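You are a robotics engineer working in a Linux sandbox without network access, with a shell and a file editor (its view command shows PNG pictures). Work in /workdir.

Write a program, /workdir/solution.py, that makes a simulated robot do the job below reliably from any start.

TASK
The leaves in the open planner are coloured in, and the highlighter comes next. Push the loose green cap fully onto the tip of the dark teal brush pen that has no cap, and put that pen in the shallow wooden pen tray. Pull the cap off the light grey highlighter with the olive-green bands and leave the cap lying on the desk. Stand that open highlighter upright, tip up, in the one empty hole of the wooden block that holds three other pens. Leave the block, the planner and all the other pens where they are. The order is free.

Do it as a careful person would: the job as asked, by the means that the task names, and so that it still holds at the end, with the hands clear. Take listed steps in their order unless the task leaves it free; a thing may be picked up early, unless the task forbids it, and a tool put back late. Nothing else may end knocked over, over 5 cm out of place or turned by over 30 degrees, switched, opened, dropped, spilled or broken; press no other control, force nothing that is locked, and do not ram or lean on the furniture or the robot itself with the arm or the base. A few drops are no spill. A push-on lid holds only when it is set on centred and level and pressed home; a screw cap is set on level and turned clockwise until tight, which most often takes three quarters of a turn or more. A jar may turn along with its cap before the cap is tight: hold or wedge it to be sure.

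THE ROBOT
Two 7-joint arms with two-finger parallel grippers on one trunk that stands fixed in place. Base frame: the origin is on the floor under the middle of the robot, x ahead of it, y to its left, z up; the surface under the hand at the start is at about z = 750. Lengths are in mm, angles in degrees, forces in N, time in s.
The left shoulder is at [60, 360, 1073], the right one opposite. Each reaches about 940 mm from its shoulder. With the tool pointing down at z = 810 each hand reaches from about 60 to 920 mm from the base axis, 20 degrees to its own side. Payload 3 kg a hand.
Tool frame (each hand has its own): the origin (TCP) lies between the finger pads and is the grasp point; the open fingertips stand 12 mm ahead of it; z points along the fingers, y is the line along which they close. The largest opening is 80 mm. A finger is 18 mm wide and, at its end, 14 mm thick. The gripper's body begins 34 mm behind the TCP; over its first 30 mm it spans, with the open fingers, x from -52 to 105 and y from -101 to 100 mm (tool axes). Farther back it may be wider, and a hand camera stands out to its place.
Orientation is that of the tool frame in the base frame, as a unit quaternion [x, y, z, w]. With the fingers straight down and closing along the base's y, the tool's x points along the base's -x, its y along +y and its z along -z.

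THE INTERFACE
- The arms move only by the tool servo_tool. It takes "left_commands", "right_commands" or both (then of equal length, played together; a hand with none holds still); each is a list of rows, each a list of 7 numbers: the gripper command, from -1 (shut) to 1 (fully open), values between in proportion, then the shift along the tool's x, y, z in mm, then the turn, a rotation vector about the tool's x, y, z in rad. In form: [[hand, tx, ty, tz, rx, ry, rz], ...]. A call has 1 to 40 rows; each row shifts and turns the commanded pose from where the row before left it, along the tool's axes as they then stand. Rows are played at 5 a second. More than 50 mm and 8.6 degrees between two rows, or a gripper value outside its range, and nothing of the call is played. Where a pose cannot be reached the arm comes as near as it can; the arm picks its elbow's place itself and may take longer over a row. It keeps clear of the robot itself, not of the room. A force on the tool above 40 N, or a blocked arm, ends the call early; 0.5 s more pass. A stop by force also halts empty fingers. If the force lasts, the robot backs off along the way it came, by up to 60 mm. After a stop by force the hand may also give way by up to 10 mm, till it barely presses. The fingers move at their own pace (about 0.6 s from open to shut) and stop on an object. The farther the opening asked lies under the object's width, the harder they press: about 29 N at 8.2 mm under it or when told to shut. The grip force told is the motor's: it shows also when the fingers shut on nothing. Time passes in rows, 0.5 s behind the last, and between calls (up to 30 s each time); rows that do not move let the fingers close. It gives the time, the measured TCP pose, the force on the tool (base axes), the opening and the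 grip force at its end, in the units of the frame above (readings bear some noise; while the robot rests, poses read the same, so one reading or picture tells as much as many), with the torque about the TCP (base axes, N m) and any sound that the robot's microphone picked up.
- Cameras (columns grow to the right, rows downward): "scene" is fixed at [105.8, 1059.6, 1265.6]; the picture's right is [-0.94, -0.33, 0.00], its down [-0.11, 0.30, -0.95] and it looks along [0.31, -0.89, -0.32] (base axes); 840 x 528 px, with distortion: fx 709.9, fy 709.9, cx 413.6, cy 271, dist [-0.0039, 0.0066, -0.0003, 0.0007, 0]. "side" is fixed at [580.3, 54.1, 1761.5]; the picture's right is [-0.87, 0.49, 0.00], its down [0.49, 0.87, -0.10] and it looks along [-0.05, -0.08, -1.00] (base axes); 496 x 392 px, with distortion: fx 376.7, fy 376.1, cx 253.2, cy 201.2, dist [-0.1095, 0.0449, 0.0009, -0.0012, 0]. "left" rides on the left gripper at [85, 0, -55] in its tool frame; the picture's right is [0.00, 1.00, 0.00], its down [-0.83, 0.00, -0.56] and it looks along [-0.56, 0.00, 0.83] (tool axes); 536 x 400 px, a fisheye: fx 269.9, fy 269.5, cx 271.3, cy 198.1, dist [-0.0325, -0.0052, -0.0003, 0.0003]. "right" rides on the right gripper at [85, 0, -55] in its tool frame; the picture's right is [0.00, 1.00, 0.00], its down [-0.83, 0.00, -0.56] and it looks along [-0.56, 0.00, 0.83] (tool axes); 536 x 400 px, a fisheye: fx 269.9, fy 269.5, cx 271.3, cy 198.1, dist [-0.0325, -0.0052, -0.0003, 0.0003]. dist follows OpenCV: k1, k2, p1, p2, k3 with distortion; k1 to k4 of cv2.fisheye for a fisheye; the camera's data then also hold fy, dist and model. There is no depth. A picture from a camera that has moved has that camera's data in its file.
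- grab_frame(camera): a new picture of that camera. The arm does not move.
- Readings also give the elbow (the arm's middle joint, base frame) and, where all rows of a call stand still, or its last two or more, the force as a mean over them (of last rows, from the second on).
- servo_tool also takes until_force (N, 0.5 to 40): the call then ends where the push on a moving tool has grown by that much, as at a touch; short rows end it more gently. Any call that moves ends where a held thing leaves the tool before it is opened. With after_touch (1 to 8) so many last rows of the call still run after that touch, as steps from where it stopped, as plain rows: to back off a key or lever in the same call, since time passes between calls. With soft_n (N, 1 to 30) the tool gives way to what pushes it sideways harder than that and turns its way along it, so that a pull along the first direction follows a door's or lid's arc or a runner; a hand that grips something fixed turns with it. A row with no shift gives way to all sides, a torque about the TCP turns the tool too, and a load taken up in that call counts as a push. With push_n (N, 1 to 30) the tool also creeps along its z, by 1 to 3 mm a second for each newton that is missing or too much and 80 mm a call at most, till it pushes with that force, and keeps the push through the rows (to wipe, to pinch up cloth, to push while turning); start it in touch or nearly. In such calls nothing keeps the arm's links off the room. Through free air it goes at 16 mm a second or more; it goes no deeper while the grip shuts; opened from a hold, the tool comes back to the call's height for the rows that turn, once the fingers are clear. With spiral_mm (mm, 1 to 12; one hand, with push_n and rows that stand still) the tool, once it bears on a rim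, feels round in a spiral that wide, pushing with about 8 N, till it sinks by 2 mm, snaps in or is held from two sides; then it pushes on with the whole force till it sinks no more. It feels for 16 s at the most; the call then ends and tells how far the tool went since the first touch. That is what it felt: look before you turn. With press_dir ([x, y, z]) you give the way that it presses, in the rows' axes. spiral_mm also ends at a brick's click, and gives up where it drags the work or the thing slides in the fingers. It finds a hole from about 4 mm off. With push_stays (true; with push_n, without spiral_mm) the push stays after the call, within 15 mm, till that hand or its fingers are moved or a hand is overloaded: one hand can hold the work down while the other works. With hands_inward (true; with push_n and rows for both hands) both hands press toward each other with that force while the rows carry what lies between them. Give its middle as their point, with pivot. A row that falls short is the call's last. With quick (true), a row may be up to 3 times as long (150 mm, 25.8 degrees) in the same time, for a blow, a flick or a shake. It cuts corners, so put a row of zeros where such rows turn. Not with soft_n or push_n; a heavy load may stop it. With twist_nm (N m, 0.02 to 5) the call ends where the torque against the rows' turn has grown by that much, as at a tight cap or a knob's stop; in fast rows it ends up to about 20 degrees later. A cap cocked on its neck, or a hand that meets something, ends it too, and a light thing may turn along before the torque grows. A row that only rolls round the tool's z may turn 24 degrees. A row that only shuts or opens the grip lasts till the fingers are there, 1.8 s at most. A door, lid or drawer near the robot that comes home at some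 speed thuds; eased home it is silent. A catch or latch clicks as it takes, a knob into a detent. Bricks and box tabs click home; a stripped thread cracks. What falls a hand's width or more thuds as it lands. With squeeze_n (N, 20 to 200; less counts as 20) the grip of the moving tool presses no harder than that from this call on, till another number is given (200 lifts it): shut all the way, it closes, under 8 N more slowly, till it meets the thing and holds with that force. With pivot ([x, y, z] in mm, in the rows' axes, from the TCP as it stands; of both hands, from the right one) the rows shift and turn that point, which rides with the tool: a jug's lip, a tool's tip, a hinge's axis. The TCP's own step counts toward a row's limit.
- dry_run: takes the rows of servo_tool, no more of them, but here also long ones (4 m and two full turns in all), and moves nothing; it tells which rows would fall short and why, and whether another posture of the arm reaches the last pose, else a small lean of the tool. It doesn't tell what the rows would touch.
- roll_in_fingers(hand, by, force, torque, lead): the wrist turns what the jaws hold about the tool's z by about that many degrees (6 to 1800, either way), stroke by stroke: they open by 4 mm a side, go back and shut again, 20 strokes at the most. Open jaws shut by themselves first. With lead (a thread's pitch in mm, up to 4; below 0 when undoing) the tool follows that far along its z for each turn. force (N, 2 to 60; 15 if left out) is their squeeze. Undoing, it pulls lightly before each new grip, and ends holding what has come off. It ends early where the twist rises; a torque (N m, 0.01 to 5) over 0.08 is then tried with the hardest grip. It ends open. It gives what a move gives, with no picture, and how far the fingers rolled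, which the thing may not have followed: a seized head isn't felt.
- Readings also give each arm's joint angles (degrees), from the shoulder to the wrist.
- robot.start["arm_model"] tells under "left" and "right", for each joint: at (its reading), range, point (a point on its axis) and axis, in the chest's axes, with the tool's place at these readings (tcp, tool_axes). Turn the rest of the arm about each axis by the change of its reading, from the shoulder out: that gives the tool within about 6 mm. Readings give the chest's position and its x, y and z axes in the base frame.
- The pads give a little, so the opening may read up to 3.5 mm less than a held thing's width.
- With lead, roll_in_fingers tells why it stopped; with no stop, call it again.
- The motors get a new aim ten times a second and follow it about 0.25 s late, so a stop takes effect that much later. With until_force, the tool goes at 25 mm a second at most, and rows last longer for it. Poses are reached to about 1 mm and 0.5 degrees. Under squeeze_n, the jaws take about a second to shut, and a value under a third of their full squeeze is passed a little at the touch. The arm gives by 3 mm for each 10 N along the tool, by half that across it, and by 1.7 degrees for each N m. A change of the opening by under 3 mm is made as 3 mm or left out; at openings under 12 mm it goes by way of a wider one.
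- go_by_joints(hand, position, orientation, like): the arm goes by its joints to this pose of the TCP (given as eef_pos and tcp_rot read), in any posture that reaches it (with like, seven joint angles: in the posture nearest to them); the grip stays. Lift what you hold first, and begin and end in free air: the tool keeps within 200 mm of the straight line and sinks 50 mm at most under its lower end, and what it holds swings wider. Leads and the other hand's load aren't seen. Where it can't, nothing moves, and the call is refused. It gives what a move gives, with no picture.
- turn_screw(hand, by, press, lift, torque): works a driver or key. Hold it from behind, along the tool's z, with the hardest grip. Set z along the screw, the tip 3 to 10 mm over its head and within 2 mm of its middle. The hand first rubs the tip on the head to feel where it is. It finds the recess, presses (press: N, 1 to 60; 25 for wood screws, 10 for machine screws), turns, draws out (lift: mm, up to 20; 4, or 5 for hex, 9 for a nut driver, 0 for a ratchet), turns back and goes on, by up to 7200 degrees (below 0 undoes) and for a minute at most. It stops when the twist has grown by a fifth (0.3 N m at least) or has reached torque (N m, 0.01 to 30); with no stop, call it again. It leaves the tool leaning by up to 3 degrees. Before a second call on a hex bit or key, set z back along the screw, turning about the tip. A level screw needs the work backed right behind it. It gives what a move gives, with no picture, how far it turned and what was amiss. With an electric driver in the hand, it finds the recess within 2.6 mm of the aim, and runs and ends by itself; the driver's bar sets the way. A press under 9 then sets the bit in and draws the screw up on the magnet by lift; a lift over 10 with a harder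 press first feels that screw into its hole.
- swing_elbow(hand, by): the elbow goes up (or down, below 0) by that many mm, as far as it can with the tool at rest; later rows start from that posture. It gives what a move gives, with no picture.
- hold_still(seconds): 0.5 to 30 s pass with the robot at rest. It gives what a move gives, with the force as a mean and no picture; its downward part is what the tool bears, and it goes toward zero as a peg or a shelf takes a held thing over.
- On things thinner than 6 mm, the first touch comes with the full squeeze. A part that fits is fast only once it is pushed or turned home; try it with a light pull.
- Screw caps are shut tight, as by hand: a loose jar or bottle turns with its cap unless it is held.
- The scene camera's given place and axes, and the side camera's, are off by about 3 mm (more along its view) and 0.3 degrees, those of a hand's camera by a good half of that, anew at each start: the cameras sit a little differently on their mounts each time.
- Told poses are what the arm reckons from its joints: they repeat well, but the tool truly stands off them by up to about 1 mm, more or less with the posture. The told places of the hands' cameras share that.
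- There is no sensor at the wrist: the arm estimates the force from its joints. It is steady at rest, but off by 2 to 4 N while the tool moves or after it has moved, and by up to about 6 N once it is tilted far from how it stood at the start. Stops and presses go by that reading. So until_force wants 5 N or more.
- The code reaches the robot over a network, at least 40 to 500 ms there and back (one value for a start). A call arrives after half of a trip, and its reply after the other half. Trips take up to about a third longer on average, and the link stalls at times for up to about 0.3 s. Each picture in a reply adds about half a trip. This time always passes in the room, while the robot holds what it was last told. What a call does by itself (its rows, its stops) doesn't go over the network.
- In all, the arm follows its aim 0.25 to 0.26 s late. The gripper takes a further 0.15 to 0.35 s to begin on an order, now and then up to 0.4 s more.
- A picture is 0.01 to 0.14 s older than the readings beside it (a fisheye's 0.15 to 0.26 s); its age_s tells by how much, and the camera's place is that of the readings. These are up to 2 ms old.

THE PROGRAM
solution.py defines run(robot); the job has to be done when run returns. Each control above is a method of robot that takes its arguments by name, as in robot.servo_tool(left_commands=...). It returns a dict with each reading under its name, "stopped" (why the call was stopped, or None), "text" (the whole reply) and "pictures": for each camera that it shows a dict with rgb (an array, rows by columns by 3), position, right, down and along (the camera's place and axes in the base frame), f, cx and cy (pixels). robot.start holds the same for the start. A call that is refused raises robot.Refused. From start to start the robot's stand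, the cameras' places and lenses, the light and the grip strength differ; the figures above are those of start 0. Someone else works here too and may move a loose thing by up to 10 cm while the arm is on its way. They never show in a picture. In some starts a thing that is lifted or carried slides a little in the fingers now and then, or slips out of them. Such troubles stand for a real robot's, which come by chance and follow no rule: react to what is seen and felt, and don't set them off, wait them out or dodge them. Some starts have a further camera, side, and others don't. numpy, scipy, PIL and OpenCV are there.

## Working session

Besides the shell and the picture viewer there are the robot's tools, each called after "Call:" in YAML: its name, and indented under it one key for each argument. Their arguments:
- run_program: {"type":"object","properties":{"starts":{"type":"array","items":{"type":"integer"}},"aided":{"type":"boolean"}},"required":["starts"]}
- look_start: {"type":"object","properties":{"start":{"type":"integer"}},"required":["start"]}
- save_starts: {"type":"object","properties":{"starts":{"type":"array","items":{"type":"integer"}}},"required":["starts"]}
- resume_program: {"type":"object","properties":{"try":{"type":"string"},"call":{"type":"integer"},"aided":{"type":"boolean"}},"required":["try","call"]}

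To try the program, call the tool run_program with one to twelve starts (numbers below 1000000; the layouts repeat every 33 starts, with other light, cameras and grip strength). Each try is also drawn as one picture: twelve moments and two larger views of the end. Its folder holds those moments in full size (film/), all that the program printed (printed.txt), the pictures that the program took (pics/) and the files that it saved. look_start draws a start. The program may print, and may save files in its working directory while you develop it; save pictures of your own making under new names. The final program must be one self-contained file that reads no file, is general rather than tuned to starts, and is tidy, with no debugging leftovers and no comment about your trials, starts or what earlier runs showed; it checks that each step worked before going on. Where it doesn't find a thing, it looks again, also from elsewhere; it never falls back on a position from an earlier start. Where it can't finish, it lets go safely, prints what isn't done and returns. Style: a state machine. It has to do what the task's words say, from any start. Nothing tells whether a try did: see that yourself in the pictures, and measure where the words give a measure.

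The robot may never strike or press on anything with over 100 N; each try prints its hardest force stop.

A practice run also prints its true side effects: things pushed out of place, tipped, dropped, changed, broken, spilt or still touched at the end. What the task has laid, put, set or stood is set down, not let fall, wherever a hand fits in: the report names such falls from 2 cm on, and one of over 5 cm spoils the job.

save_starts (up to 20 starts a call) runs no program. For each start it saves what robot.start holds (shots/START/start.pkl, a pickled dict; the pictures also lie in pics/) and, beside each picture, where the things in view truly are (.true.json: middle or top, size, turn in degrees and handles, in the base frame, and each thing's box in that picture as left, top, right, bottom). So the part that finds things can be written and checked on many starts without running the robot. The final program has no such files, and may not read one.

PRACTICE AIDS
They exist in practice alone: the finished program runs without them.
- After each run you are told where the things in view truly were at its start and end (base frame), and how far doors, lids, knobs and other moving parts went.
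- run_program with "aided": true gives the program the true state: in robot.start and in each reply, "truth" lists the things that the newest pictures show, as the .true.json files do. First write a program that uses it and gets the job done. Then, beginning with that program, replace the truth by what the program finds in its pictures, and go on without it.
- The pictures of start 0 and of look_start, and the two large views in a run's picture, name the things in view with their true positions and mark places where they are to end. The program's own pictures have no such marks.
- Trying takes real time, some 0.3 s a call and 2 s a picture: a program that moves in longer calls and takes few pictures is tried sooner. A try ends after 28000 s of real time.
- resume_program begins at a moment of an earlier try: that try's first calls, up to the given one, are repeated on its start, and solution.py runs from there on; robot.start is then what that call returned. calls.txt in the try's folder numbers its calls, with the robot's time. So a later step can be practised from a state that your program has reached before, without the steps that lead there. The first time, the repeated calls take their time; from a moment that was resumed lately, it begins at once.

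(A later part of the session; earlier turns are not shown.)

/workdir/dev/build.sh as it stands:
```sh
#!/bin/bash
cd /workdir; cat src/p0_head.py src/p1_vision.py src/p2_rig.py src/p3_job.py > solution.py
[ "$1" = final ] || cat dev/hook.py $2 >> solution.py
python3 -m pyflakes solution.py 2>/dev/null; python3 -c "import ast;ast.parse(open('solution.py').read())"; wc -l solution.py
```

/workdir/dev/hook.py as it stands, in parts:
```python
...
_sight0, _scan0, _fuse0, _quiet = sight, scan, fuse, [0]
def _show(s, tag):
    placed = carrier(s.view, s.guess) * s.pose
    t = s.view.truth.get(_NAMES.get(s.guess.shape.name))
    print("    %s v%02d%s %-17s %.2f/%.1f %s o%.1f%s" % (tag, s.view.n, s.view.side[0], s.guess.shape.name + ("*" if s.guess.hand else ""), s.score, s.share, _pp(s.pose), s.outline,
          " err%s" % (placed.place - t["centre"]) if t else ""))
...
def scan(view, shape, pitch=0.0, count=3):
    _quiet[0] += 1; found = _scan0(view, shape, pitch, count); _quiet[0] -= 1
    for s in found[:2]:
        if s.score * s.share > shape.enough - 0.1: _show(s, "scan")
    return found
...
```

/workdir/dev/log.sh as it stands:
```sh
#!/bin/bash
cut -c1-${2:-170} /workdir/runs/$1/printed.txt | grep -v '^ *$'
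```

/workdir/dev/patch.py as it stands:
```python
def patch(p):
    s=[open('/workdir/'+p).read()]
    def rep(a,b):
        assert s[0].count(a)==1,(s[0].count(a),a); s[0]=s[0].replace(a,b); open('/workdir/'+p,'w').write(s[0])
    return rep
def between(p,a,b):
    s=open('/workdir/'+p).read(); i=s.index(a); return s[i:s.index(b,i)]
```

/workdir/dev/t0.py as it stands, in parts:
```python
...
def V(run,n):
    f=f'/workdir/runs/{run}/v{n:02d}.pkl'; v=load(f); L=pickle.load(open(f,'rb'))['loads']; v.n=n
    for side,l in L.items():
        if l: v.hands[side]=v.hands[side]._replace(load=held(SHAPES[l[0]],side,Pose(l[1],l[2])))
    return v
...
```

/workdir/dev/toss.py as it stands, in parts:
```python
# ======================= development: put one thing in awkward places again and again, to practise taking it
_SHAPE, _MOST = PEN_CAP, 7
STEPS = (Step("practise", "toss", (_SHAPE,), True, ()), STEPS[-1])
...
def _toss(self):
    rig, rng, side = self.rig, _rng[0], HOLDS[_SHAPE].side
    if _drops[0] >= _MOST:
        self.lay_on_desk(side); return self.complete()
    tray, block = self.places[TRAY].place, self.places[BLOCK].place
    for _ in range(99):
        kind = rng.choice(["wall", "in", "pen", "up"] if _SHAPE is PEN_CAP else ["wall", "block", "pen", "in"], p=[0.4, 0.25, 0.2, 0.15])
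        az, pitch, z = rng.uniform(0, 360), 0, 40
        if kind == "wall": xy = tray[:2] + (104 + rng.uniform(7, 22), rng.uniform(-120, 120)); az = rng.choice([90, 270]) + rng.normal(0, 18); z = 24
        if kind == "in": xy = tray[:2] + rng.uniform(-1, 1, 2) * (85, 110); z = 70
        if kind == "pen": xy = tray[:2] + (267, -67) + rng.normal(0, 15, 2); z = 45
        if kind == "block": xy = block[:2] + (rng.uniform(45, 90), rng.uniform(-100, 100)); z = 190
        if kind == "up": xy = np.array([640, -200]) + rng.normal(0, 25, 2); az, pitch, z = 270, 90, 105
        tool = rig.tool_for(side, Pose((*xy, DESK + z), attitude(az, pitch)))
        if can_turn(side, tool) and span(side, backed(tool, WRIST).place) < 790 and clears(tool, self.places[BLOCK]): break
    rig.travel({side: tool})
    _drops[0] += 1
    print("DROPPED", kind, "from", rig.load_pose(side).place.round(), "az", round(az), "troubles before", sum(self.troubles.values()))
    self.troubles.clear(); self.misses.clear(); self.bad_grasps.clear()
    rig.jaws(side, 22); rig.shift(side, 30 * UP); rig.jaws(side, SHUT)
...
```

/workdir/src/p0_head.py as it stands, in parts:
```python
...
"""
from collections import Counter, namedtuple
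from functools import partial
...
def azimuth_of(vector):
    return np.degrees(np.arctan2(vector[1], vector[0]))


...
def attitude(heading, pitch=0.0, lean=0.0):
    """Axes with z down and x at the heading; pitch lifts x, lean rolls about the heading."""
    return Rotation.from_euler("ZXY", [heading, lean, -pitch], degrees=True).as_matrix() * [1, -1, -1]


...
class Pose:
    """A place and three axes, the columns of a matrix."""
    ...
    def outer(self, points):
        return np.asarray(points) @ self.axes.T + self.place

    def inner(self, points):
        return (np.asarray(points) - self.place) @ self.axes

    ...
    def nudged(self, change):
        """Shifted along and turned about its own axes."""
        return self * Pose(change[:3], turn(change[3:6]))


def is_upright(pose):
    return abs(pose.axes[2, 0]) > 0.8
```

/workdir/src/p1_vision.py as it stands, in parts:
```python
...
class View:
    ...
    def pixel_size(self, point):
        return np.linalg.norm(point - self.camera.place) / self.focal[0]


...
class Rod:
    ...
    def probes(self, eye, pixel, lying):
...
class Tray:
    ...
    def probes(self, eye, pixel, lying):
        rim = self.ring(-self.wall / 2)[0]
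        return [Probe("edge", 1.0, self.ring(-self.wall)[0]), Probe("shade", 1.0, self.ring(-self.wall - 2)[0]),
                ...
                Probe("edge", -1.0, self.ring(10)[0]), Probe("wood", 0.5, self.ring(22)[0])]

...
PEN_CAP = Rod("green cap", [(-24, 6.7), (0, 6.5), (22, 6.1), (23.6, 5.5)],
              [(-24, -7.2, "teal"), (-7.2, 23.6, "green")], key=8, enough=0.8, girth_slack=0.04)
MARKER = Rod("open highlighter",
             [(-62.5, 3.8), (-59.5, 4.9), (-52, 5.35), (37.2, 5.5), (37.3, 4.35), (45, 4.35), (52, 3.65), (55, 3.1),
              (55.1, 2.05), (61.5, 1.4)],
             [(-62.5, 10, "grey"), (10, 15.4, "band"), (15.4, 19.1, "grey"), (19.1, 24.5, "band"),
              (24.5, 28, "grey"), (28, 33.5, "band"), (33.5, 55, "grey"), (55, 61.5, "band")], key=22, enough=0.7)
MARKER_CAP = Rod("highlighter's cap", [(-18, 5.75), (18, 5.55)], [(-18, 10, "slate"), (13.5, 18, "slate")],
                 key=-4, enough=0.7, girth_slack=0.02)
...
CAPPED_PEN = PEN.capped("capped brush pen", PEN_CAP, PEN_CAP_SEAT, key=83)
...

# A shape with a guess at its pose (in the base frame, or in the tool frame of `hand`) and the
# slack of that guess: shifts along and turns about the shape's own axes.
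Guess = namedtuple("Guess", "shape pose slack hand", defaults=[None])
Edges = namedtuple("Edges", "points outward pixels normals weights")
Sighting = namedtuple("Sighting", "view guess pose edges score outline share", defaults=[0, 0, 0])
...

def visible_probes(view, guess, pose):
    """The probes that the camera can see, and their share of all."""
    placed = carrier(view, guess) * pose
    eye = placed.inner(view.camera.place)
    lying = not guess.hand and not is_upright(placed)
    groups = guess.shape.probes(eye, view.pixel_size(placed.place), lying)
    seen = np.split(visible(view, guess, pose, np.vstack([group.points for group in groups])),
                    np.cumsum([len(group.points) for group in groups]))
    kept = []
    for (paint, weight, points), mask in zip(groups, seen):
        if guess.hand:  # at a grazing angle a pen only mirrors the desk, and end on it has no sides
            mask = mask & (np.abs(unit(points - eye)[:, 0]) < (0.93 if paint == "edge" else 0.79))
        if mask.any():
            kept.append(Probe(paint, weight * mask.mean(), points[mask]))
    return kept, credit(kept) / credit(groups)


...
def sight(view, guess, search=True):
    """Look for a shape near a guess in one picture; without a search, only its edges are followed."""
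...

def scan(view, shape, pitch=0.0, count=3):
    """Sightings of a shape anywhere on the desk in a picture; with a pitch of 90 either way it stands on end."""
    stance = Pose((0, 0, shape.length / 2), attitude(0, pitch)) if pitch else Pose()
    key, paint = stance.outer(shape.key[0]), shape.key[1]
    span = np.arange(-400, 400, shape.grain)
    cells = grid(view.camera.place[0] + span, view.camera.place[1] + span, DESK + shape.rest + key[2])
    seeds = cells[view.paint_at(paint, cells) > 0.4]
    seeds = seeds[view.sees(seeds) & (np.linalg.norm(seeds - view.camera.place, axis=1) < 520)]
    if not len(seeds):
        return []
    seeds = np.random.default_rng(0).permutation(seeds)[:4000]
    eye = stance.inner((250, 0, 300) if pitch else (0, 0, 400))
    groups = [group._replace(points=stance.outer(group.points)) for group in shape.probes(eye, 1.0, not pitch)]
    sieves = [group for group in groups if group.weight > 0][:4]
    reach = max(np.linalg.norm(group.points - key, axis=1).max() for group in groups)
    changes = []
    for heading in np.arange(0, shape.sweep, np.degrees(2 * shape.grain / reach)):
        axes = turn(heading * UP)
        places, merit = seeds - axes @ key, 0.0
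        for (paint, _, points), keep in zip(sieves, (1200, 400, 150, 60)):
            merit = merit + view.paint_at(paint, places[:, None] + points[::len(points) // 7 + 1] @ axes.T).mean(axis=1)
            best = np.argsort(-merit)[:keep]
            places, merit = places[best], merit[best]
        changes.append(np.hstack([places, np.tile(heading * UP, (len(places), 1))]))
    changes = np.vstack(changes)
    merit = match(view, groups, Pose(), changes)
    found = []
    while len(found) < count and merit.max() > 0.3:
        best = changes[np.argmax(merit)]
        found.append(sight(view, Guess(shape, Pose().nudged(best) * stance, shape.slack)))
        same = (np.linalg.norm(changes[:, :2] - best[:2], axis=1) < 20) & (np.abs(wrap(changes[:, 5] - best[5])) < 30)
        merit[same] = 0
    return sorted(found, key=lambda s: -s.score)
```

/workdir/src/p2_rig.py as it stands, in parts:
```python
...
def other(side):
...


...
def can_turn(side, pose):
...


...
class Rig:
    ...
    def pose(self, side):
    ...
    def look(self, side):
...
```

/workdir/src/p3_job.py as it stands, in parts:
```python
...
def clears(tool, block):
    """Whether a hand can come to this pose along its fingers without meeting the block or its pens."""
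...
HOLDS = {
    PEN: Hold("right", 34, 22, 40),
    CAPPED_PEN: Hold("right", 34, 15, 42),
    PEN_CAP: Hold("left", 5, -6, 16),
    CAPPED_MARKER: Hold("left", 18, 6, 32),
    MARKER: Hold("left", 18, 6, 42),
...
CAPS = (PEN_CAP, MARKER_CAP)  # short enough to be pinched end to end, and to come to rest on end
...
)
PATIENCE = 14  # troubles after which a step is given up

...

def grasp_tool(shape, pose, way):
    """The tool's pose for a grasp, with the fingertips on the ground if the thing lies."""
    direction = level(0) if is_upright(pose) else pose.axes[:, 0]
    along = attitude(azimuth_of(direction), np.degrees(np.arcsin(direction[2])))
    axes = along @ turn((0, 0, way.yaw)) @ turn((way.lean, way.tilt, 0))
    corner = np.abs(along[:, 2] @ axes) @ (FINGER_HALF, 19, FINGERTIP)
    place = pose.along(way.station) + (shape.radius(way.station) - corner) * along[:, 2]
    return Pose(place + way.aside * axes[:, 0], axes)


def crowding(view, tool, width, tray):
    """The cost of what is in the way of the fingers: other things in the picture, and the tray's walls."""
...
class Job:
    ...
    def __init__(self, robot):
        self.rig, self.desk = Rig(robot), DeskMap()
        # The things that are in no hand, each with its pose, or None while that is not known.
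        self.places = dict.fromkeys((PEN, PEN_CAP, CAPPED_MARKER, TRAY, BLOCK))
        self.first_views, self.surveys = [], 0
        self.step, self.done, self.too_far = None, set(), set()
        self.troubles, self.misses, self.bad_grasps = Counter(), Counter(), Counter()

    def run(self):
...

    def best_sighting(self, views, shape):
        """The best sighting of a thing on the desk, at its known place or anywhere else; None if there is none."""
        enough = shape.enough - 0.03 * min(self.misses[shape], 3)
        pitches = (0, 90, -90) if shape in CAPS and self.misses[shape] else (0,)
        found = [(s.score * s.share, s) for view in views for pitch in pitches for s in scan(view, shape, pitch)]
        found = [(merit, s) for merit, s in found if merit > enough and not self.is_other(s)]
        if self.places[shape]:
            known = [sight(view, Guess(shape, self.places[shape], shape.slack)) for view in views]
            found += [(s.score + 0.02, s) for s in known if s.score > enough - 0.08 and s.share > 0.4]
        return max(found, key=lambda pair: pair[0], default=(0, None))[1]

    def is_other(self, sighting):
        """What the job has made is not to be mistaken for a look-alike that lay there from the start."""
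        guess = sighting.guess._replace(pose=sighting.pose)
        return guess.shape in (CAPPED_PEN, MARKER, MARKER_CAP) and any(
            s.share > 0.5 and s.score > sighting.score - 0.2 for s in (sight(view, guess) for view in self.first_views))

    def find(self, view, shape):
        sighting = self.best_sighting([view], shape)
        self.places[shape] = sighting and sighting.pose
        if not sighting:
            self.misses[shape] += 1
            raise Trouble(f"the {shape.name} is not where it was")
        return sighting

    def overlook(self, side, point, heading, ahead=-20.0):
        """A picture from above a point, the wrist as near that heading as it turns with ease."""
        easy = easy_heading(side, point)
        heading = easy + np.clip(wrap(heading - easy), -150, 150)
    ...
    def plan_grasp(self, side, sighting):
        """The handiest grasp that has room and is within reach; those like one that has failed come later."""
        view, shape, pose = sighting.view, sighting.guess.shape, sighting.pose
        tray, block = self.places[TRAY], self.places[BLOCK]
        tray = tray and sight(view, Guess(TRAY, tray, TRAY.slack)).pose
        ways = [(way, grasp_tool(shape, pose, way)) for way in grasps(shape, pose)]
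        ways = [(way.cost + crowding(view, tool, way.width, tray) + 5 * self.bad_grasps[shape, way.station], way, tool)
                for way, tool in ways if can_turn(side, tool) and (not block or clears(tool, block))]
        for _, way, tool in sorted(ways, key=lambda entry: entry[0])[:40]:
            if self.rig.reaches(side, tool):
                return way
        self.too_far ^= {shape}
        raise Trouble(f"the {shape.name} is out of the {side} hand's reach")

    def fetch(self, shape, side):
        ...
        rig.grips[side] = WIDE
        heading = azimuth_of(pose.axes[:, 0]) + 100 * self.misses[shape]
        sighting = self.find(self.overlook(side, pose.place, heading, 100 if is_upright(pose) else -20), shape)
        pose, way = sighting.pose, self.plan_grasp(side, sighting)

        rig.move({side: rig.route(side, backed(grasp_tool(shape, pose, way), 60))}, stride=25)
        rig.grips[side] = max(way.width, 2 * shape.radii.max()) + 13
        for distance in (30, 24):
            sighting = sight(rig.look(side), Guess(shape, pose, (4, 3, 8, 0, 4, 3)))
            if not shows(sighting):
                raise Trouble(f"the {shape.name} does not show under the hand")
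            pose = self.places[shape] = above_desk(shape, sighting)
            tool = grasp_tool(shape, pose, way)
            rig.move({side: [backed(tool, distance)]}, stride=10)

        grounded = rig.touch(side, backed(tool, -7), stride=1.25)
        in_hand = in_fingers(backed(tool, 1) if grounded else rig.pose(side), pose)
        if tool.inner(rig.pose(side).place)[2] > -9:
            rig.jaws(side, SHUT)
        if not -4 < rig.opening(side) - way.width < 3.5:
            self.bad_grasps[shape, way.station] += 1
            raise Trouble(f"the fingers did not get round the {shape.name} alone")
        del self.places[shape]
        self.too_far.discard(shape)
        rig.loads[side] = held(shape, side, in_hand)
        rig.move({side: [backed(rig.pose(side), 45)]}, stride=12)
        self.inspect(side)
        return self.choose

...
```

```bash
cd /workdir && dev/log.sh 023_start1 150 | awk '/DROPPED/{n++} n==3||n==4' | grep -v -E "RECOVER|jaws left (13|22)" | head -150
```

```text
DROPPED wall from [ 571. -182.  773.] az 236 troubles before 5
Trouble while trying to practise: the left hand has lost its load
332.4 c133 FETCH green cap left
    scan v51l green cap         0.92/1.0 [ 576.1 -168.4  758.5] az-121 el1 o1.0 err[-2.9 -0.4  2.5]
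    see  v51l green cap         0.91/1.0 [ 575.7 -169.   761. ] az-121 el2 o1.0 err[-3.3 -1.   5. ]
    GRASP [-16.8, 0.0, 0.0, 0.0, 0.0, 13.3, 5.9]
    see  v52l green cap         0.81/1.0 [ 575.6 -168.6  758.9] az-120 el2 o0.9 err[-3.4 -0.6  2.9]
    see  v53l green cap         0.62/1.0 [ 576.1 -167.7  757.6] az-121 el1 o0.9 err[-2.9  0.3  1.6]
    350.7 c142 touch left True at [ 584.9 -153.5  762.4] off [ 0.2 -0.3  6.7]
    352.7 c143 jaws left 0 12.2 29.2
    see  v54l green cap*        0.88/0.4 [17.   2.5  3.8] az0 el-2 o1.0 err[-2.9  1.   2. ]
    fuse green cap [16.3  0.6  5.5] az0 el-1  err[-1.   0.6  0.3]
354.6 c145 PUT_DOWN left
    spot 0.0 [ 616. -172.  750.] az180 el0
    see  v56l green cap*        0.96/0.4 [17.2  2.4  3.6] az0 el-2 o1.0 err[-0.8  2.7  2.4]
    fuse green cap [16.7  1.   4.8] az0 el-2  err[-0.5  1.2  1.1]
    spot 47.6 [ 589. -199.  750.] az120 el0
       363.9 c150 STOP stopped in row 6 (left hand): the held thing left the tool; the commanded pose is now the measured one [[-1.5, -0.7, 1.3]]
Trouble while trying to practise: the left hand has lost its load
372.6 c152 FETCH green cap left
    scan v57l green cap         0.71/1.0 [ 669.9 -408.5  761.4] az19 el-7 o1.0
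    see  v57l green cap         0.05/1.0 [ 587.9 -197.3  759. ] az121 el-0 o0.1
Trouble while trying to practise: the green cap is not where it was
383.9 c155 SURVEY green cap
    387.7 c156 MOVE ERR left [450. 380. 990.] [-2.1 -1.9 -0.2] 0.5 [21.5, -14.0, -23.5, 143.4, -6.4, 64.4, 3.2]
    scan v65r green cap         0.92/1.0 [ 671.  -414.7  756.2] az26 el-1 o0.9 err[-0.   0.3  0.2]
399.6 c167 FETCH green cap right
    scan v66r green cap         0.92/1.0 [ 672.8 -414.6  754.5] az27 el1 o0.9 err[ 1.8  0.4 -1.5]
    see  v66r green cap         0.93/1.0 [ 672.8 -414.8  753.5] az26 el-0 o0.9 err[ 1.8  0.2 -2.5]
    GRASP [5.0, 0.0, 0.0, 0.0, 0.0, 12.8, 0.0]
    see  v67r green cap         0.91/1.0 [ 671.6 -416.9  753. ] az27 el2 o0.8 err[ 0.6 -1.9 -3. ]
    see  v68r green cap         0.86/1.0 [ 671.8 -417.   753.4] az26 el2 o0.7 err[ 0.8 -2.  -2.6]
    435.8 c177 touch right True at [ 678.6 -413.7  763. ] off [-0.3 -0.3  7.8]
    437.7 c178 jaws right 0 11.8 28.4
    see  v69r green cap*        0.89/0.1 [-6.8  0.9  6.1] az-0 el0 o0.9 err[ 0.8 -0.5 -0.7]
    fuse green cap [-6.1  0.2  6.2] az-0 el-0  err[ 1.1  0.5 -0.8]
439.7 c180 PUT_DOWN right
    spot 0.0 [ 589. -199.  750.] az180 el0
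    see  v71r green cap*        0.98/0.1 [-10.1   1.    6.5] az0 el1 o0.9 err[ 1.3  0.9 -3.9]
    fuse green cap [-7.8  0.3  5.7] az0 el-0  err[-0.7  0.1 -2.7]
    spot 47.6 [ 589. -199.  750.] az120 el0
    460.9 c186 touch right True at [ 592.5 -206.5  762.4] off [-0.7 -0.7  8. ]
    464.1 c188 jaws right 24 23.6 0.0
    scan v72r green cap         0.96/1.0 [ 591.  -196.7  756.2] az-61 el2 o1.0 err[ 1.  -2.7  0.2]
    see  v72r green cap         0.97/1.0 [ 590.7 -196.2  754.4] az-61 el2 o1.0 err[ 0.7 -2.2 -1.6]
468.4 c191 FETCH green cap left
    scan v73l green cap         0.94/1.0 [ 592.  -195.9  757.5] az-60 el-0 o0.9 err[ 2.  -1.9  1.5]
    see  v73l green cap         0.95/1.0 [ 591.6 -196.2  755. ] az-60 el2 o0.9 err[ 1.6 -2.2 -1. ]
    GRASP [5.0, 0.0, 0.0, 0.0, 0.0, 12.8, 0.0]
    see  v74l green cap         0.93/1.0 [ 588.3 -196.   757.4] az-61 el1 o0.9 err[-1.7 -2.   1.4]
    see  v75l green cap         0.75/1.0 [ 590.2 -199.1  759.7] az-61 el-1 o0.8 err[ 0.2 -5.1  3.7]
    500.1 c201 touch left True at [ 592.9 -203.8  762.3] off [ 0.3 -0.4  4.1]
    502.1 c202 jaws left 0 10.6 29.4
    see  v76l green cap*        0.94/0.0 [-12.4   2.7   2.7] az0 el1 o0.9 err[-3.9  1.7 -0.2]
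    see  v76l green cap*        0.00/0.0 [-9.3  2.3  9.8] az0 el-18 o0.0 err[-2.1 -0.7 -7.4]
    see  v76l green cap*        0.97/0.0 [-14.3   1.5   4. ] az-0 el2 o1.0 err[-3.8  3.9 -1.5]
    see  v76l green cap*        0.68/0.3 [-23.5   2.7   0.1] az0 el10 o0.7 err[-9.3 11.4  2.5]
    fuse green cap [-22.5   0.4   0.3] az-0 el15  err[-6.9 11.6  2.4]
504.0 c204 PUT_DOWN left
    spot 0.0 [ 619. -169.  750.] az180 el0
    see  v78l green cap*        0.78/0.5 [-18.6   2.7   5.3] az-0 el12 o0.9 err[ 8.8  3.2 -4.1]
    see  v78l green cap*        0.00/0.0 [-22.7   0.7  12.6] az-0 el-15 o0.0 err[ 11.3   1.2 -12.1]
    see  v78l green cap*        0.93/0.2 [-15.5   2.9   5. ] az-0 el5 o1.0 err[ 5.8  3.3 -3.2]
    see  v78l green cap*        0.69/0.4 [-15.9   3.    2.9] az-0 el12 o0.8 err[ 6.6  3.5 -1.2]
    fuse green cap [-17.5   0.9   6. ] az-0 el5  err[ 7.6  1.3 -4.6]
    spot 47.6 [ 589. -199.  750.] az120 el0
    525.2 c210 touch left True at [ 579.8 -185.1  763. ] off [ 0.1 -0.5  6.7]
    528.3 c212 jaws left 24 23.6 0.0
    scan v79l green cap         0.94/1.0 [ 587.  -189.1  757.8] az120 el1 o0.9 err[1.  1.9 1.8]
    see  v79l green cap         0.96/1.0 [ 588.7 -191.2  751.2] az120 el-1 o0.9 err[ 2.7 -0.2 -4.8]
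532.4 c215 FETCH green cap left
    scan v80l green cap         0.96/1.0 [ 583.8 -190.2  757.8] az120 el0 o0.9 err[-2.2  0.8  1.8]
    see  v80l green cap         0.97/1.0 [ 584.5 -189.8  753.3] az120 el-0 o0.9 err[-1.5  1.2 -2.7]
    GRASP [5.0, 0.0, 0.0, 0.0, 0.0, 12.8, 0.0]
    see  v81l green cap         0.85/1.0 [ 587.7 -189.8  756.9] az120 el1 o0.8 err[1.7 1.2 0.9]
    see  v82l green cap         0.72/1.0 [ 588.2 -190.4  756.4] az120 el1 o0.7 err[2.2 0.6 0.4]
    556.4 c224 touch left True at [ 585.7 -186.4  762.2] off [ 0.1 -0.4  7.1]
    558.4 c225 jaws left 0 11.7 28.8
       558.4 c226 STOP stopped in row 6 (left hand): the held thing left the tool; the commanded pose is now the measured one [[-0.7, -1.0, 0.5]]
Trouble while trying to practise: the left hand has lost its load
567.1 c228 FETCH green cap left
    see  v83l green cap         0.04/1.0 [ 588.1 -192.8  758.8] az120 el-0 o0.1
Trouble while trying to practise: the green cap is not where it was
576.9 c231 SURVEY green cap
Trouble while trying to practise: the green cap is nowhere to be seen
594.3 c238 SURVEY green cap
    scan v93r green cap         0.80/1.0 [ 685.7 -380.7  748.4] az47 el-1 o0.9 err[ 0.7 -0.7 -7.6]
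608.7 c250 FETCH green cap right
    scan v96r green cap         0.80/1.0 [ 685.3 -381.4  749.5] az48 el0 o0.9 err[ 0.3 -1.4 -6.5]
    see  v96r green cap         0.81/1.0 [ 684.3 -381.6  745.9] az48 el-2 o0.9 err[ -0.7  -1.6 -10.1]
    GRASP [5.0, 180.0, 0.0, 0.0, 0.0, 12.8, 4.0]
    see  v97r green cap         0.61/1.0 [ 686.3 -378.3  751.1] az48 el1 o0.9 err[ 1.3  1.7 -4.9]
    see  v98r green cap         0.57/1.0 [ 687.1 -377.4  750.5] az48 el1 o0.9 err[ 2.1  2.6 -5.5]
    649.4 c260 touch right True at [ 687.1 -378.   762.6] off [ 0.3 -0.2  7.5]
    651.5 c261 jaws right 0 11.9 28.9
    see  v99r green cap*        0.85/0.4 [4.7 0.9 7.2] az180 el-1 o0.8 err[-1.9 -1.5 -1.8]
    fuse green cap [5.3 0.2 6.6] az180 el-0  err[-1.8 -2.4 -1.2]
653.5 c263 PUT_DOWN right
    spot 0.0 [ 589. -199.  750.] az180 el0
    see  v101r green cap*        0.93/0.4 [5.6 0.9 6.6] az180 el-1 o0.8 err[-3.   0.6 -0.5]
    fuse green cap [5.3 0.3 6.7] az180 el-1  err[-2.7  0.  -0.6]
    spot 47.6 [ 589. -199.  750.] az120 el0
    670.6 c269 touch right True at [ 587.3 -194.3  762.7] off [ 0.8 -0.3  7.4]
    673.9 c271 jaws right 25 24.8 0.1
    scan v102r green cap         0.94/1.0 [ 582.5 -202.   756.3] az122 el-2 o0.9 err[ 0.5 -2.   0.3]
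    scan v102r green cap         0.71/1.0 [ 593.3 -218.4  781.8] az116 el-89 o0.9 err[ 11.3 -18.4  25.8]
    scan v102r green cap         0.71/1.0 [ 593.3 -218.3  782.2] az117 el-89 o0.9 err[ 11.3 -18.3  26.2]
    see  v102r green cap         0.94/1.0 [ 582.2 -201.7  754.6] az122 el-2 o0.9 err[ 0.2 -1.7 -1.4]
678.1 c274 FETCH green cap left
    scan v103l green cap         0.95/1.0 [ 583.6 -199.5  757.8] az122 el2 o0.9 err[1.6 0.5 1.8]
    see  v103l green cap         0.95/1.0 [ 583.6 -200.5  754.3] az122 el-0 o0.9 err[ 1.6 -0.5 -1.7]
    GRASP [-2.0, 0.0, 0.0, 0.0, 0.0, 13.0, 1.0]
    see  v104l green cap         0.92/1.0 [ 583.  -198.   757.7] az122 el1 o0.8 err[1.  2.  1.7]
    see  v105l green cap         0.80/1.0 [ 583.  -198.1  757.7] az122 el2 o0.7 err[1.  1.9 1.7]
    709.0 c284 touch left True at [ 584.5 -200.1  762.7] off [ 0.4 -0.3  6.6]
    711.0 c285 jaws left 0 10.8 28.9
    see  v106l green cap*        0.83/0.1 [-1.7  2.4  6.4] az0 el-1 o0.7 err[ 3.8 -2.3 -3. ]
    fuse green cap [-0.2  0.5  5.9] az0 el-1  err[ 1.4 -2.  -2.5]
DROPPED wall from [ 574. -165.  774.] az 261 troubles before 10
Trouble while trying to practise: the left hand has lost its load
731.3 c293 FETCH green cap left
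    scan v107l green cap         0.95/1.0 [ 576.5 -149.   756.7] az-100 el2 o1.0 err[-2.5 -0.   0.7]
    see  v107l green cap         0.94/1.0 [ 576.2 -149.8  759.8] az-100 el3 o1.0 err[-2.8 -0.8  3.8]
    GRASP [0.0, 90.0, 0.0, 0.0, 0.0, 47.6, 7.0]
    see  v108l green cap         0.91/1.0 [ 578.1 -146.8  758.5] az-102 el2 o0.8 err[-0.9  2.2  2.5]
    see  v109l green cap         0.97/1.0 [ 578.3 -147.   758.5] az-102 el2 o0.9 err[-0.7  2.   2.5]
    751.5 c302 touch left True at [ 578.1 -146.6  763.2] off [-0.2  0.5  6.2]
    753.3 c303 jaws left 0 47.9 29.2
755.2 c304 PUT_DOWN left
    spot 0.0 [ 589. -199.  750.] az180 el0
    spot 47.6 [ 589. -199.  750.] az120 el0
    771.2 c309 touch left True at [ 589.3 -198.2  762.2] off [0.4 0.6 7. ]
    774.5 c311 jaws left 61 60.6 0.1
    scan v111l green cap         0.96/1.0 [ 604.1 -193.1  758.9] az121 el0 o0.9 err[ 2.1 -1.1  2.9]
    see  v111l green cap         0.03/1.0 [ 591.6 -199.1  754.6] az120 el-0 o0.5 err[-10.4  -7.1  -1.4]
778.7 c314 FETCH green cap left
    scan v112l green cap         0.95/1.0 [ 603.9 -190.1  756.7] az122 el3 o0.9 err[1.9 1.9 0.7]
    see  v112l green cap         0.95/1.0 [ 604.3 -190.7  755.1] az122 el2 o0.9 err[ 2.3  1.3 -0.9]
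    GRASP [5.0, 0.0, 0.0, 0.0, 0.0, 12.8, 0.0]
    see  v113l green cap         0.91/1.0 [ 603.5 -190.6  756.9] az122 el1 o0.8 err[1.5 1.4 0.9]
    see  v114l green cap         0.74/1.0 [ 604. -191.  757.] az122 el1 o0.7 err[2. 1. 1.]
    798.1 c323 touch left True at [ 601.1 -186.4  762.6] off [-0.2  0.3  6.9]
    800.0 c324 jaws left 0 10.8 29.3
    see  v115l green cap*        0.71/0.0 [-7.   2.6  5.8] az0 el-5 o0.7 err[ 3.7 -0.7 -2.9]
    see  v115l green cap*        0.81/0.1 [-4.7  2.6  8.3] az0 el-17 o0.8 err[ 2.4  1.4 -5.4]
    see  v115l green cap*        0.71/0.0 [-6.9  2.6  6.1] az0 el-6 o0.7 err[ 3.6 -0.6 -3.2]
    see  v115l green cap*        0.93/0.4 [-9.4  2.6  4.4] az-0 el8 o0.7 err[ 4.9 -2.7 -1.6]
    fuse green cap [-9.9  0.5  4.4] az-0 el9  err[ 3.4 -4.3 -1.6]
801.9 c326 PUT_DOWN left
    spot 0.0 [ 628. -160.  750.] az180 el0
```

```bash
cd /workdir && cat dev/patch.py; cp -r src src_023; cat > /tmp/p.py <<'E'
exec(open('dev/patch.py').read())
rep=patch('src/p1_vision.py')
rep('''# A shape with a guess at its pose (in the base frame, or in the tool frame of `hand`) and the
# slack of that guess: shifts along and turns about the shape's own axes.
Guess = namedtuple("Guess", "shape pose slack hand", defaults=[None])''','''# A shape with a guess at its pose (in the base frame, or in the tool frame of `hand`) and the
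# slack of that guess: shifts along and turns about the shape's own axes. A `crowded` one may
# lie against or on top of other things.
Guess = namedtuple("Guess", "shape pose slack hand crowded", defaults=[None, False])''')
rep('''def visible_probes(view, guess, pose):''','''def probes_for(guess, eye, pixel, lying):
    return [group for group in guess.shape.probes(eye, pixel, lying)
            if not guess.crowded or group.weight > 0 or group.paint == guess.shape.key[1]]


def visible_probes(view, guess, pose):''')
rep('''groups = guess.shape.probes(eye, view.pixel_size(placed.place), lying)''','''groups = probes_for(guess, eye, view.pixel_size(placed.place), lying)''')
rep('''def scan(view, shape, pitch=0.0, count=3):''','''def scan(view, shape, pitch=0.0, crowded=False, count=3):''')
rep('''    eye = stance.inner((250, 0, 300) if pitch else (0, 0, 400))
    groups = [group._replace(points=stance.outer(group.points)) for group in shape.probes(eye, 1.0, not pitch)]
''','''    guess = Guess(shape, stance, shape.slack, crowded=crowded)
    eye = stance.inner((250, 0, 300) if pitch else (0, 0, 400))
    groups = [group._replace(points=stance.outer(group.points)) for group in probes_for(guess, eye, 1.0, not pitch)]
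''')
rep('''found.append(sight(view, Guess(shape, Pose().nudged(best) * stance, shape.slack)))''','''found.append(sight(view, guess._replace(pose=Pose().nudged(best) * stance)))''')
rep=patch('dev/hook.py')
rep('''def scan(view, shape, pitch=0.0, count=3):
    _quiet[0] += 1; found = _scan0(view, shape, pitch, count); _quiet[0] -= 1''','''def scan(view, shape, pitch=0.0, crowded=False, count=3):
    _quiet[0] += 1; found = _scan0(view, shape, pitch, crowded, count); _quiet[0] -= 1''')
rep('''_show(s, "scan")''','''_show(s, "scaC" if crowded else "scan")''')
E
python3 /tmp/p.py
cat > /tmp/a.py <<'E'
exec(open('dev/t0.py').read())
def other_score(first,s):
    g=s.guess._replace(pose=s.pose)
    return max([x.score for x in (sight(v,g) for v in first) if x.share>0.5] or [-1])
for run,ns in [('023_start0',[22,23,24,25,26]),('023_start1',[18,123,124,125,126,127]),('023_start2',[9,10,11,12,13,15,17]),('023_start3',[9,10,11,12,13,15,17])]:
    first=[V(run,n) for n in (1,2,3,4)]
    for n in ns:
        v=V(run,n); t=v.T.get('sage pen cap')
        out=[]
        for s in scan(v,PEN_CAP,0,True):
            if s.score*s.share>0.6:
                e=s.pose.place-t['centre'] if t else None
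                out.append(f"{'TRUE' if t and np.linalg.norm(e[:2])<15 else 'false'} {s.score:.2f}/{s.share:.1f} oth {other_score(first,s):.2f} e{None if e is None else e.round()} az{azimuth_of(s.pose.axes[:,0]):.0f}")
        print(run,n,v.side,bool(t),' | '.join(out))
E
python3 /tmp/a.py
```

```text
def patch(p):
    s=[open('/workdir/'+p).read()]
    def rep(a,b):
        assert s[0].count(a)==1,(s[0].count(a),a); s[0]=s[0].replace(a,b); open('/workdir/'+p,'w').write(s[0])
    return rep
def between(p,a,b):
    s=open('/workdir/'+p).read(); i=s.index(a); return s[i:s.index(b,i)]
023_start0 22 left True false 0.95/1.0 oth 0.78 e[ 24.  59. -13.] az-1 | TRUE 0.91/1.0 oth 0.57 e[ -2.  -3. -12.] az86 | false 0.71/1.0 oth 0.49 e[-1. 15. -6.] az-94
023_start0 23 left True TRUE 0.74/1.0 oth 0.55 e[ 8. -4. -4.] az94 | TRUE 0.68/1.0 oth 0.54 e[ 10.   5. -13.] az128 | TRUE 0.67/1.0 oth 0.47 e[  4.   8. -12.] az-25
023_start0 24 right True false 0.86/1.0 oth 0.78 e[ 30.  58. -12.] az-0 | TRUE 0.67/1.0 oth 0.58 e[11. -0. -6.] az87 | false 0.65/1.0 oth 0.55 e[12. 17. -6.] az-94
023_start0 25 left False false 0.72/1.0 oth 0.66 eNone az23 | false 0.67/1.0 oth 0.77 eNone az-4 | false 0.62/1.0 oth 0.67 eNone az64
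023_start0 26 right False false 0.91/1.0 oth 0.58 eNone az86 | false 0.70/1.0 oth 0.71 eNone az5 | false 0.68/1.0 oth 0.58 eNone az-97
023_start1 18 left True TRUE 0.77/1.0 oth 0.41 e[-1.  2. -3.] az10 | false 0.71/1.0 oth 0.56 e[15.  6. -3.] az-160 | false 0.68/1.0 oth 0.57 e[14. -5. -8.] az164
023_start1 123 left True false 0.93/1.0 oth 0.81 e[  5.  79. -13.] az-0 | TRUE 0.84/1.0 oth 0.56 e[ -3.   1. -11.] az27
023_start1 124 left False false 0.64/1.0 oth 0.66 eNone az1
023_start1 125 right False false 0.78/1.0 oth 0.68 eNone az51 | false 0.68/1.0 oth 0.83 eNone az7
023_start1 126 left True false 0.77/1.0 oth 0.78 e[ 8. 77. -9.] az-5 | false 0.72/1.0 oth 0.73 e[-2. 70. -9.] az48 | false 0.65/1.0 oth 0.44 e[-27.  71. -10.] az88
023_start1 127 right True false 0.71/1.0 oth 0.82 e[  4.  82. -12.] az2 | TRUE 0.69/1.0 oth 0.57 e[ -3.   6. -11.] az28 | TRUE 0.66/1.0 oth 0.55 e[ -4. -10. -12.] az74
023_start2 9 left True TRUE 0.90/1.0 oth 0.60 e[-3. -2. -8.] az-0 | false 0.84/1.0 oth 0.88 e[-3. 50. -9.] az0 | false 0.65/1.0 oth 0.25 e[  8.  51. -13.] az-179
023_start2 10 left False false 0.73/1.0 oth 0.60 eNone az1
023_start2 11 right False false 0.90/1.0 oth 0.60 eNone az-0 | false 0.89/1.0 oth 0.88 eNone az-0
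023_start2 12 left False false 0.81/1.0 oth 0.62 eNone az29 | false 0.74/1.0 oth 0.88 eNone az-6
023_start2 13 right False false 0.93/1.0 oth 0.60 eNone az3 | false 0.78/1.0 oth 0.61 eNone az59 | false 0.69/1.0 oth 0.87 eNone az4
023_start2 15 right False false 0.61/1.0 oth 0.61 eNone az-89
023_start2 17 right True TRUE 0.94/1.0 oth 0.60 e[ -2.  -3. -10.] az0 | false 0.84/1.0 oth 0.88 e[ -3.  48. -10.] az-1
023_start3 9 left True TRUE 0.98/1.0 oth 0.60 e[ 0.  1. -6.] az5 | false 0.86/1.0 oth 0.70 e[ 12.  74. -13.] az1 | false 0.66/1.0 oth 0.37 e[18.  2. -4.] az179
023_start3 10 left False false 0.86/1.0 oth 0.59 eNone az-3 | false 0.79/1.0 oth 0.57 eNone az-33 | false 0.70/1.0 oth 0.58 eNone az-72
023_start3 11 right False false 0.94/1.0 oth 0.59 eNone az-1 | false 0.84/1.0 oth 0.70 eNone az0 | false 0.68/1.0 oth 0.37 eNone az179
023_start3 12 left False false 0.84/1.0 oth 0.67 eNone az22 | false 0.70/1.0 oth 0.66 eNone az-5 | false 0.63/1.0 oth 0.52 eNone az67
023_start3 13 right False false 0.76/1.0 oth 0.66 eNone az48 | false 0.72/1.0 oth 0.57 eNone az5 | false 0.67/1.0 oth 0.61 eNone az5
023_start3 15 right False 
023_start3 17 right True TRUE 0.96/1.0 oth 0.59 e[-3. -2. -5.] az1 | false 0.77/1.0 oth 0.70 e[14. 72. -8.] az-0 | TRUE 0.69/1.0 oth 0.35 e[14. -1. -2.] az-178
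```

```bash
cd /workdir && cat > /tmp/p.py <<'E'
exec(open('dev/patch.py').read())
rep=patch('src/p1_vision.py')
rep('''attitude(0, pitch)) if pitch else Pose()
''','''attitude(0, pitch)) if pitch else Pose((0, 0, 8 * crowded))
''')
rep=patch('src/p3_job.py')
rep(between('src/p3_job.py','    def best_sighting(','    def find('),'''    def best_sighting(self, views, shape):
        """The best sighting of a thing on the desk; the more often it was missed, the odder the ways it may lie."""
        misses = self.misses[shape]
        enough = shape.enough - 0.02 * min(misses, 4)

        def scans(pitch, crowded=False):
            return [(s.score * s.share, s) for view in views for s in scan(view, shape, pitch, crowded)
                    if s.score * s.share > enough and not self.is_other(s)]

        found = scans(0)
        if self.places[shape]:
            known = [sight(view, Guess(shape, self.places[shape], shape.slack)) for view in views]
            found += [(s.score + 0.02, s) for s in known if s.score > enough - 0.08 and s.share > 0.4]
        if shape in CAPS and misses:
            found += scans(90) + scans(-90)
        if shape in HOLDS and misses > 1 and not found:
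            found = scans(0, crowded=True)
        return max(found, key=lambda pair: pair[0], default=(0, None))[1]

    def is_other(self, sighting):
        """What the job has made or let fall is not to be mistaken for a look-alike that lay there from the start."""
        guess = sighting.guess._replace(pose=sighting.pose)
        if guess.shape in (CAPPED_PEN, MARKER, MARKER_CAP) or guess.crowded or is_upright(guess.pose):
            before = (sight(view, guess) for view in self.first_views)
            return any(s.share > 0.5 and s.score > sighting.score - 0.25 for s in before)
        return False

''')
rep('''            sighting = sight(rig.look(side), Guess(shape, pose, (4, 3, 8, 0, 4, 3)))
''','''            sighting = sight(rig.look(side), sighting.guess._replace(pose=pose, slack=(4, 3, 8, 0, 4, 3)))
''')
rep('''        del self.places[shape]
        self.too_far.discard(shape)
''','''        del self.places[shape], self.misses[shape]
        self.too_far.discard(shape)
''')
rep('''        ways = [(way.cost + crowding(view, tool, way.width, tray) + 5 * self.bad_grasps[shape, way.station], way, tool)
                for way, tool in ways if can_turn(side, tool) and (not block or clears(tool, block))]
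''','''        ways = [(way.cost + crowding(view, tool, way.width, tray) + 3 * likeness(way, self.bad_grasps[shape]), way, tool)
                for way, tool in ways if can_turn(side, tool) and (not block or clears(tool, block))]
''')
rep('''            self.bad_grasps[shape, way.station] += 1
''','''            self.bad_grasps[shape].append(way)
''')
rep('''        self.troubles, self.misses, self.bad_grasps = Counter(), Counter(), Counter()
''','''        self.troubles, self.misses, self.bad_grasps = Counter(), Counter(), defaultdict(list)
''')
rep('''def grasp_tool(shape, pose, way):''','''def likeness(way, others):
    return sum(int(way.station == other.station) + int(abs(way.width - other.width) < 5) for other in others)


def grasp_tool(shape, pose, way):''')
rep('PATIENCE = 14','PATIENCE = 20')
rep=patch('src/p0_head.py')
rep('import Counter, namedtuple','import Counter, defaultdict, namedtuple')
E
python3 /tmp/p.py; cat dev/build.sh; sed -i 's/p=\[0.4, 0.25, 0.2, 0.15\]/p=[0.1, 0.5, 0.2, 0.2]/; s/_SHAPE, _MOST = PEN_CAP, 7/_SHAPE, _MOST = PEN_CAP, 5/' dev/toss.py; dev/build.sh dev dev/toss.py
```

```text
#!/bin/bash
cd /workdir; cat src/p0_head.py src/p1_vision.py src/p2_rig.py src/p3_job.py > solution.py
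[ "$1" = final ] || cat dev/hook.py $2 >> solution.py
python3 -m pyflakes solution.py 2>/dev/null; python3 -c "import ast;ast.parse(open('solution.py').read())"; wc -l solution.py
1549 solution.py
```

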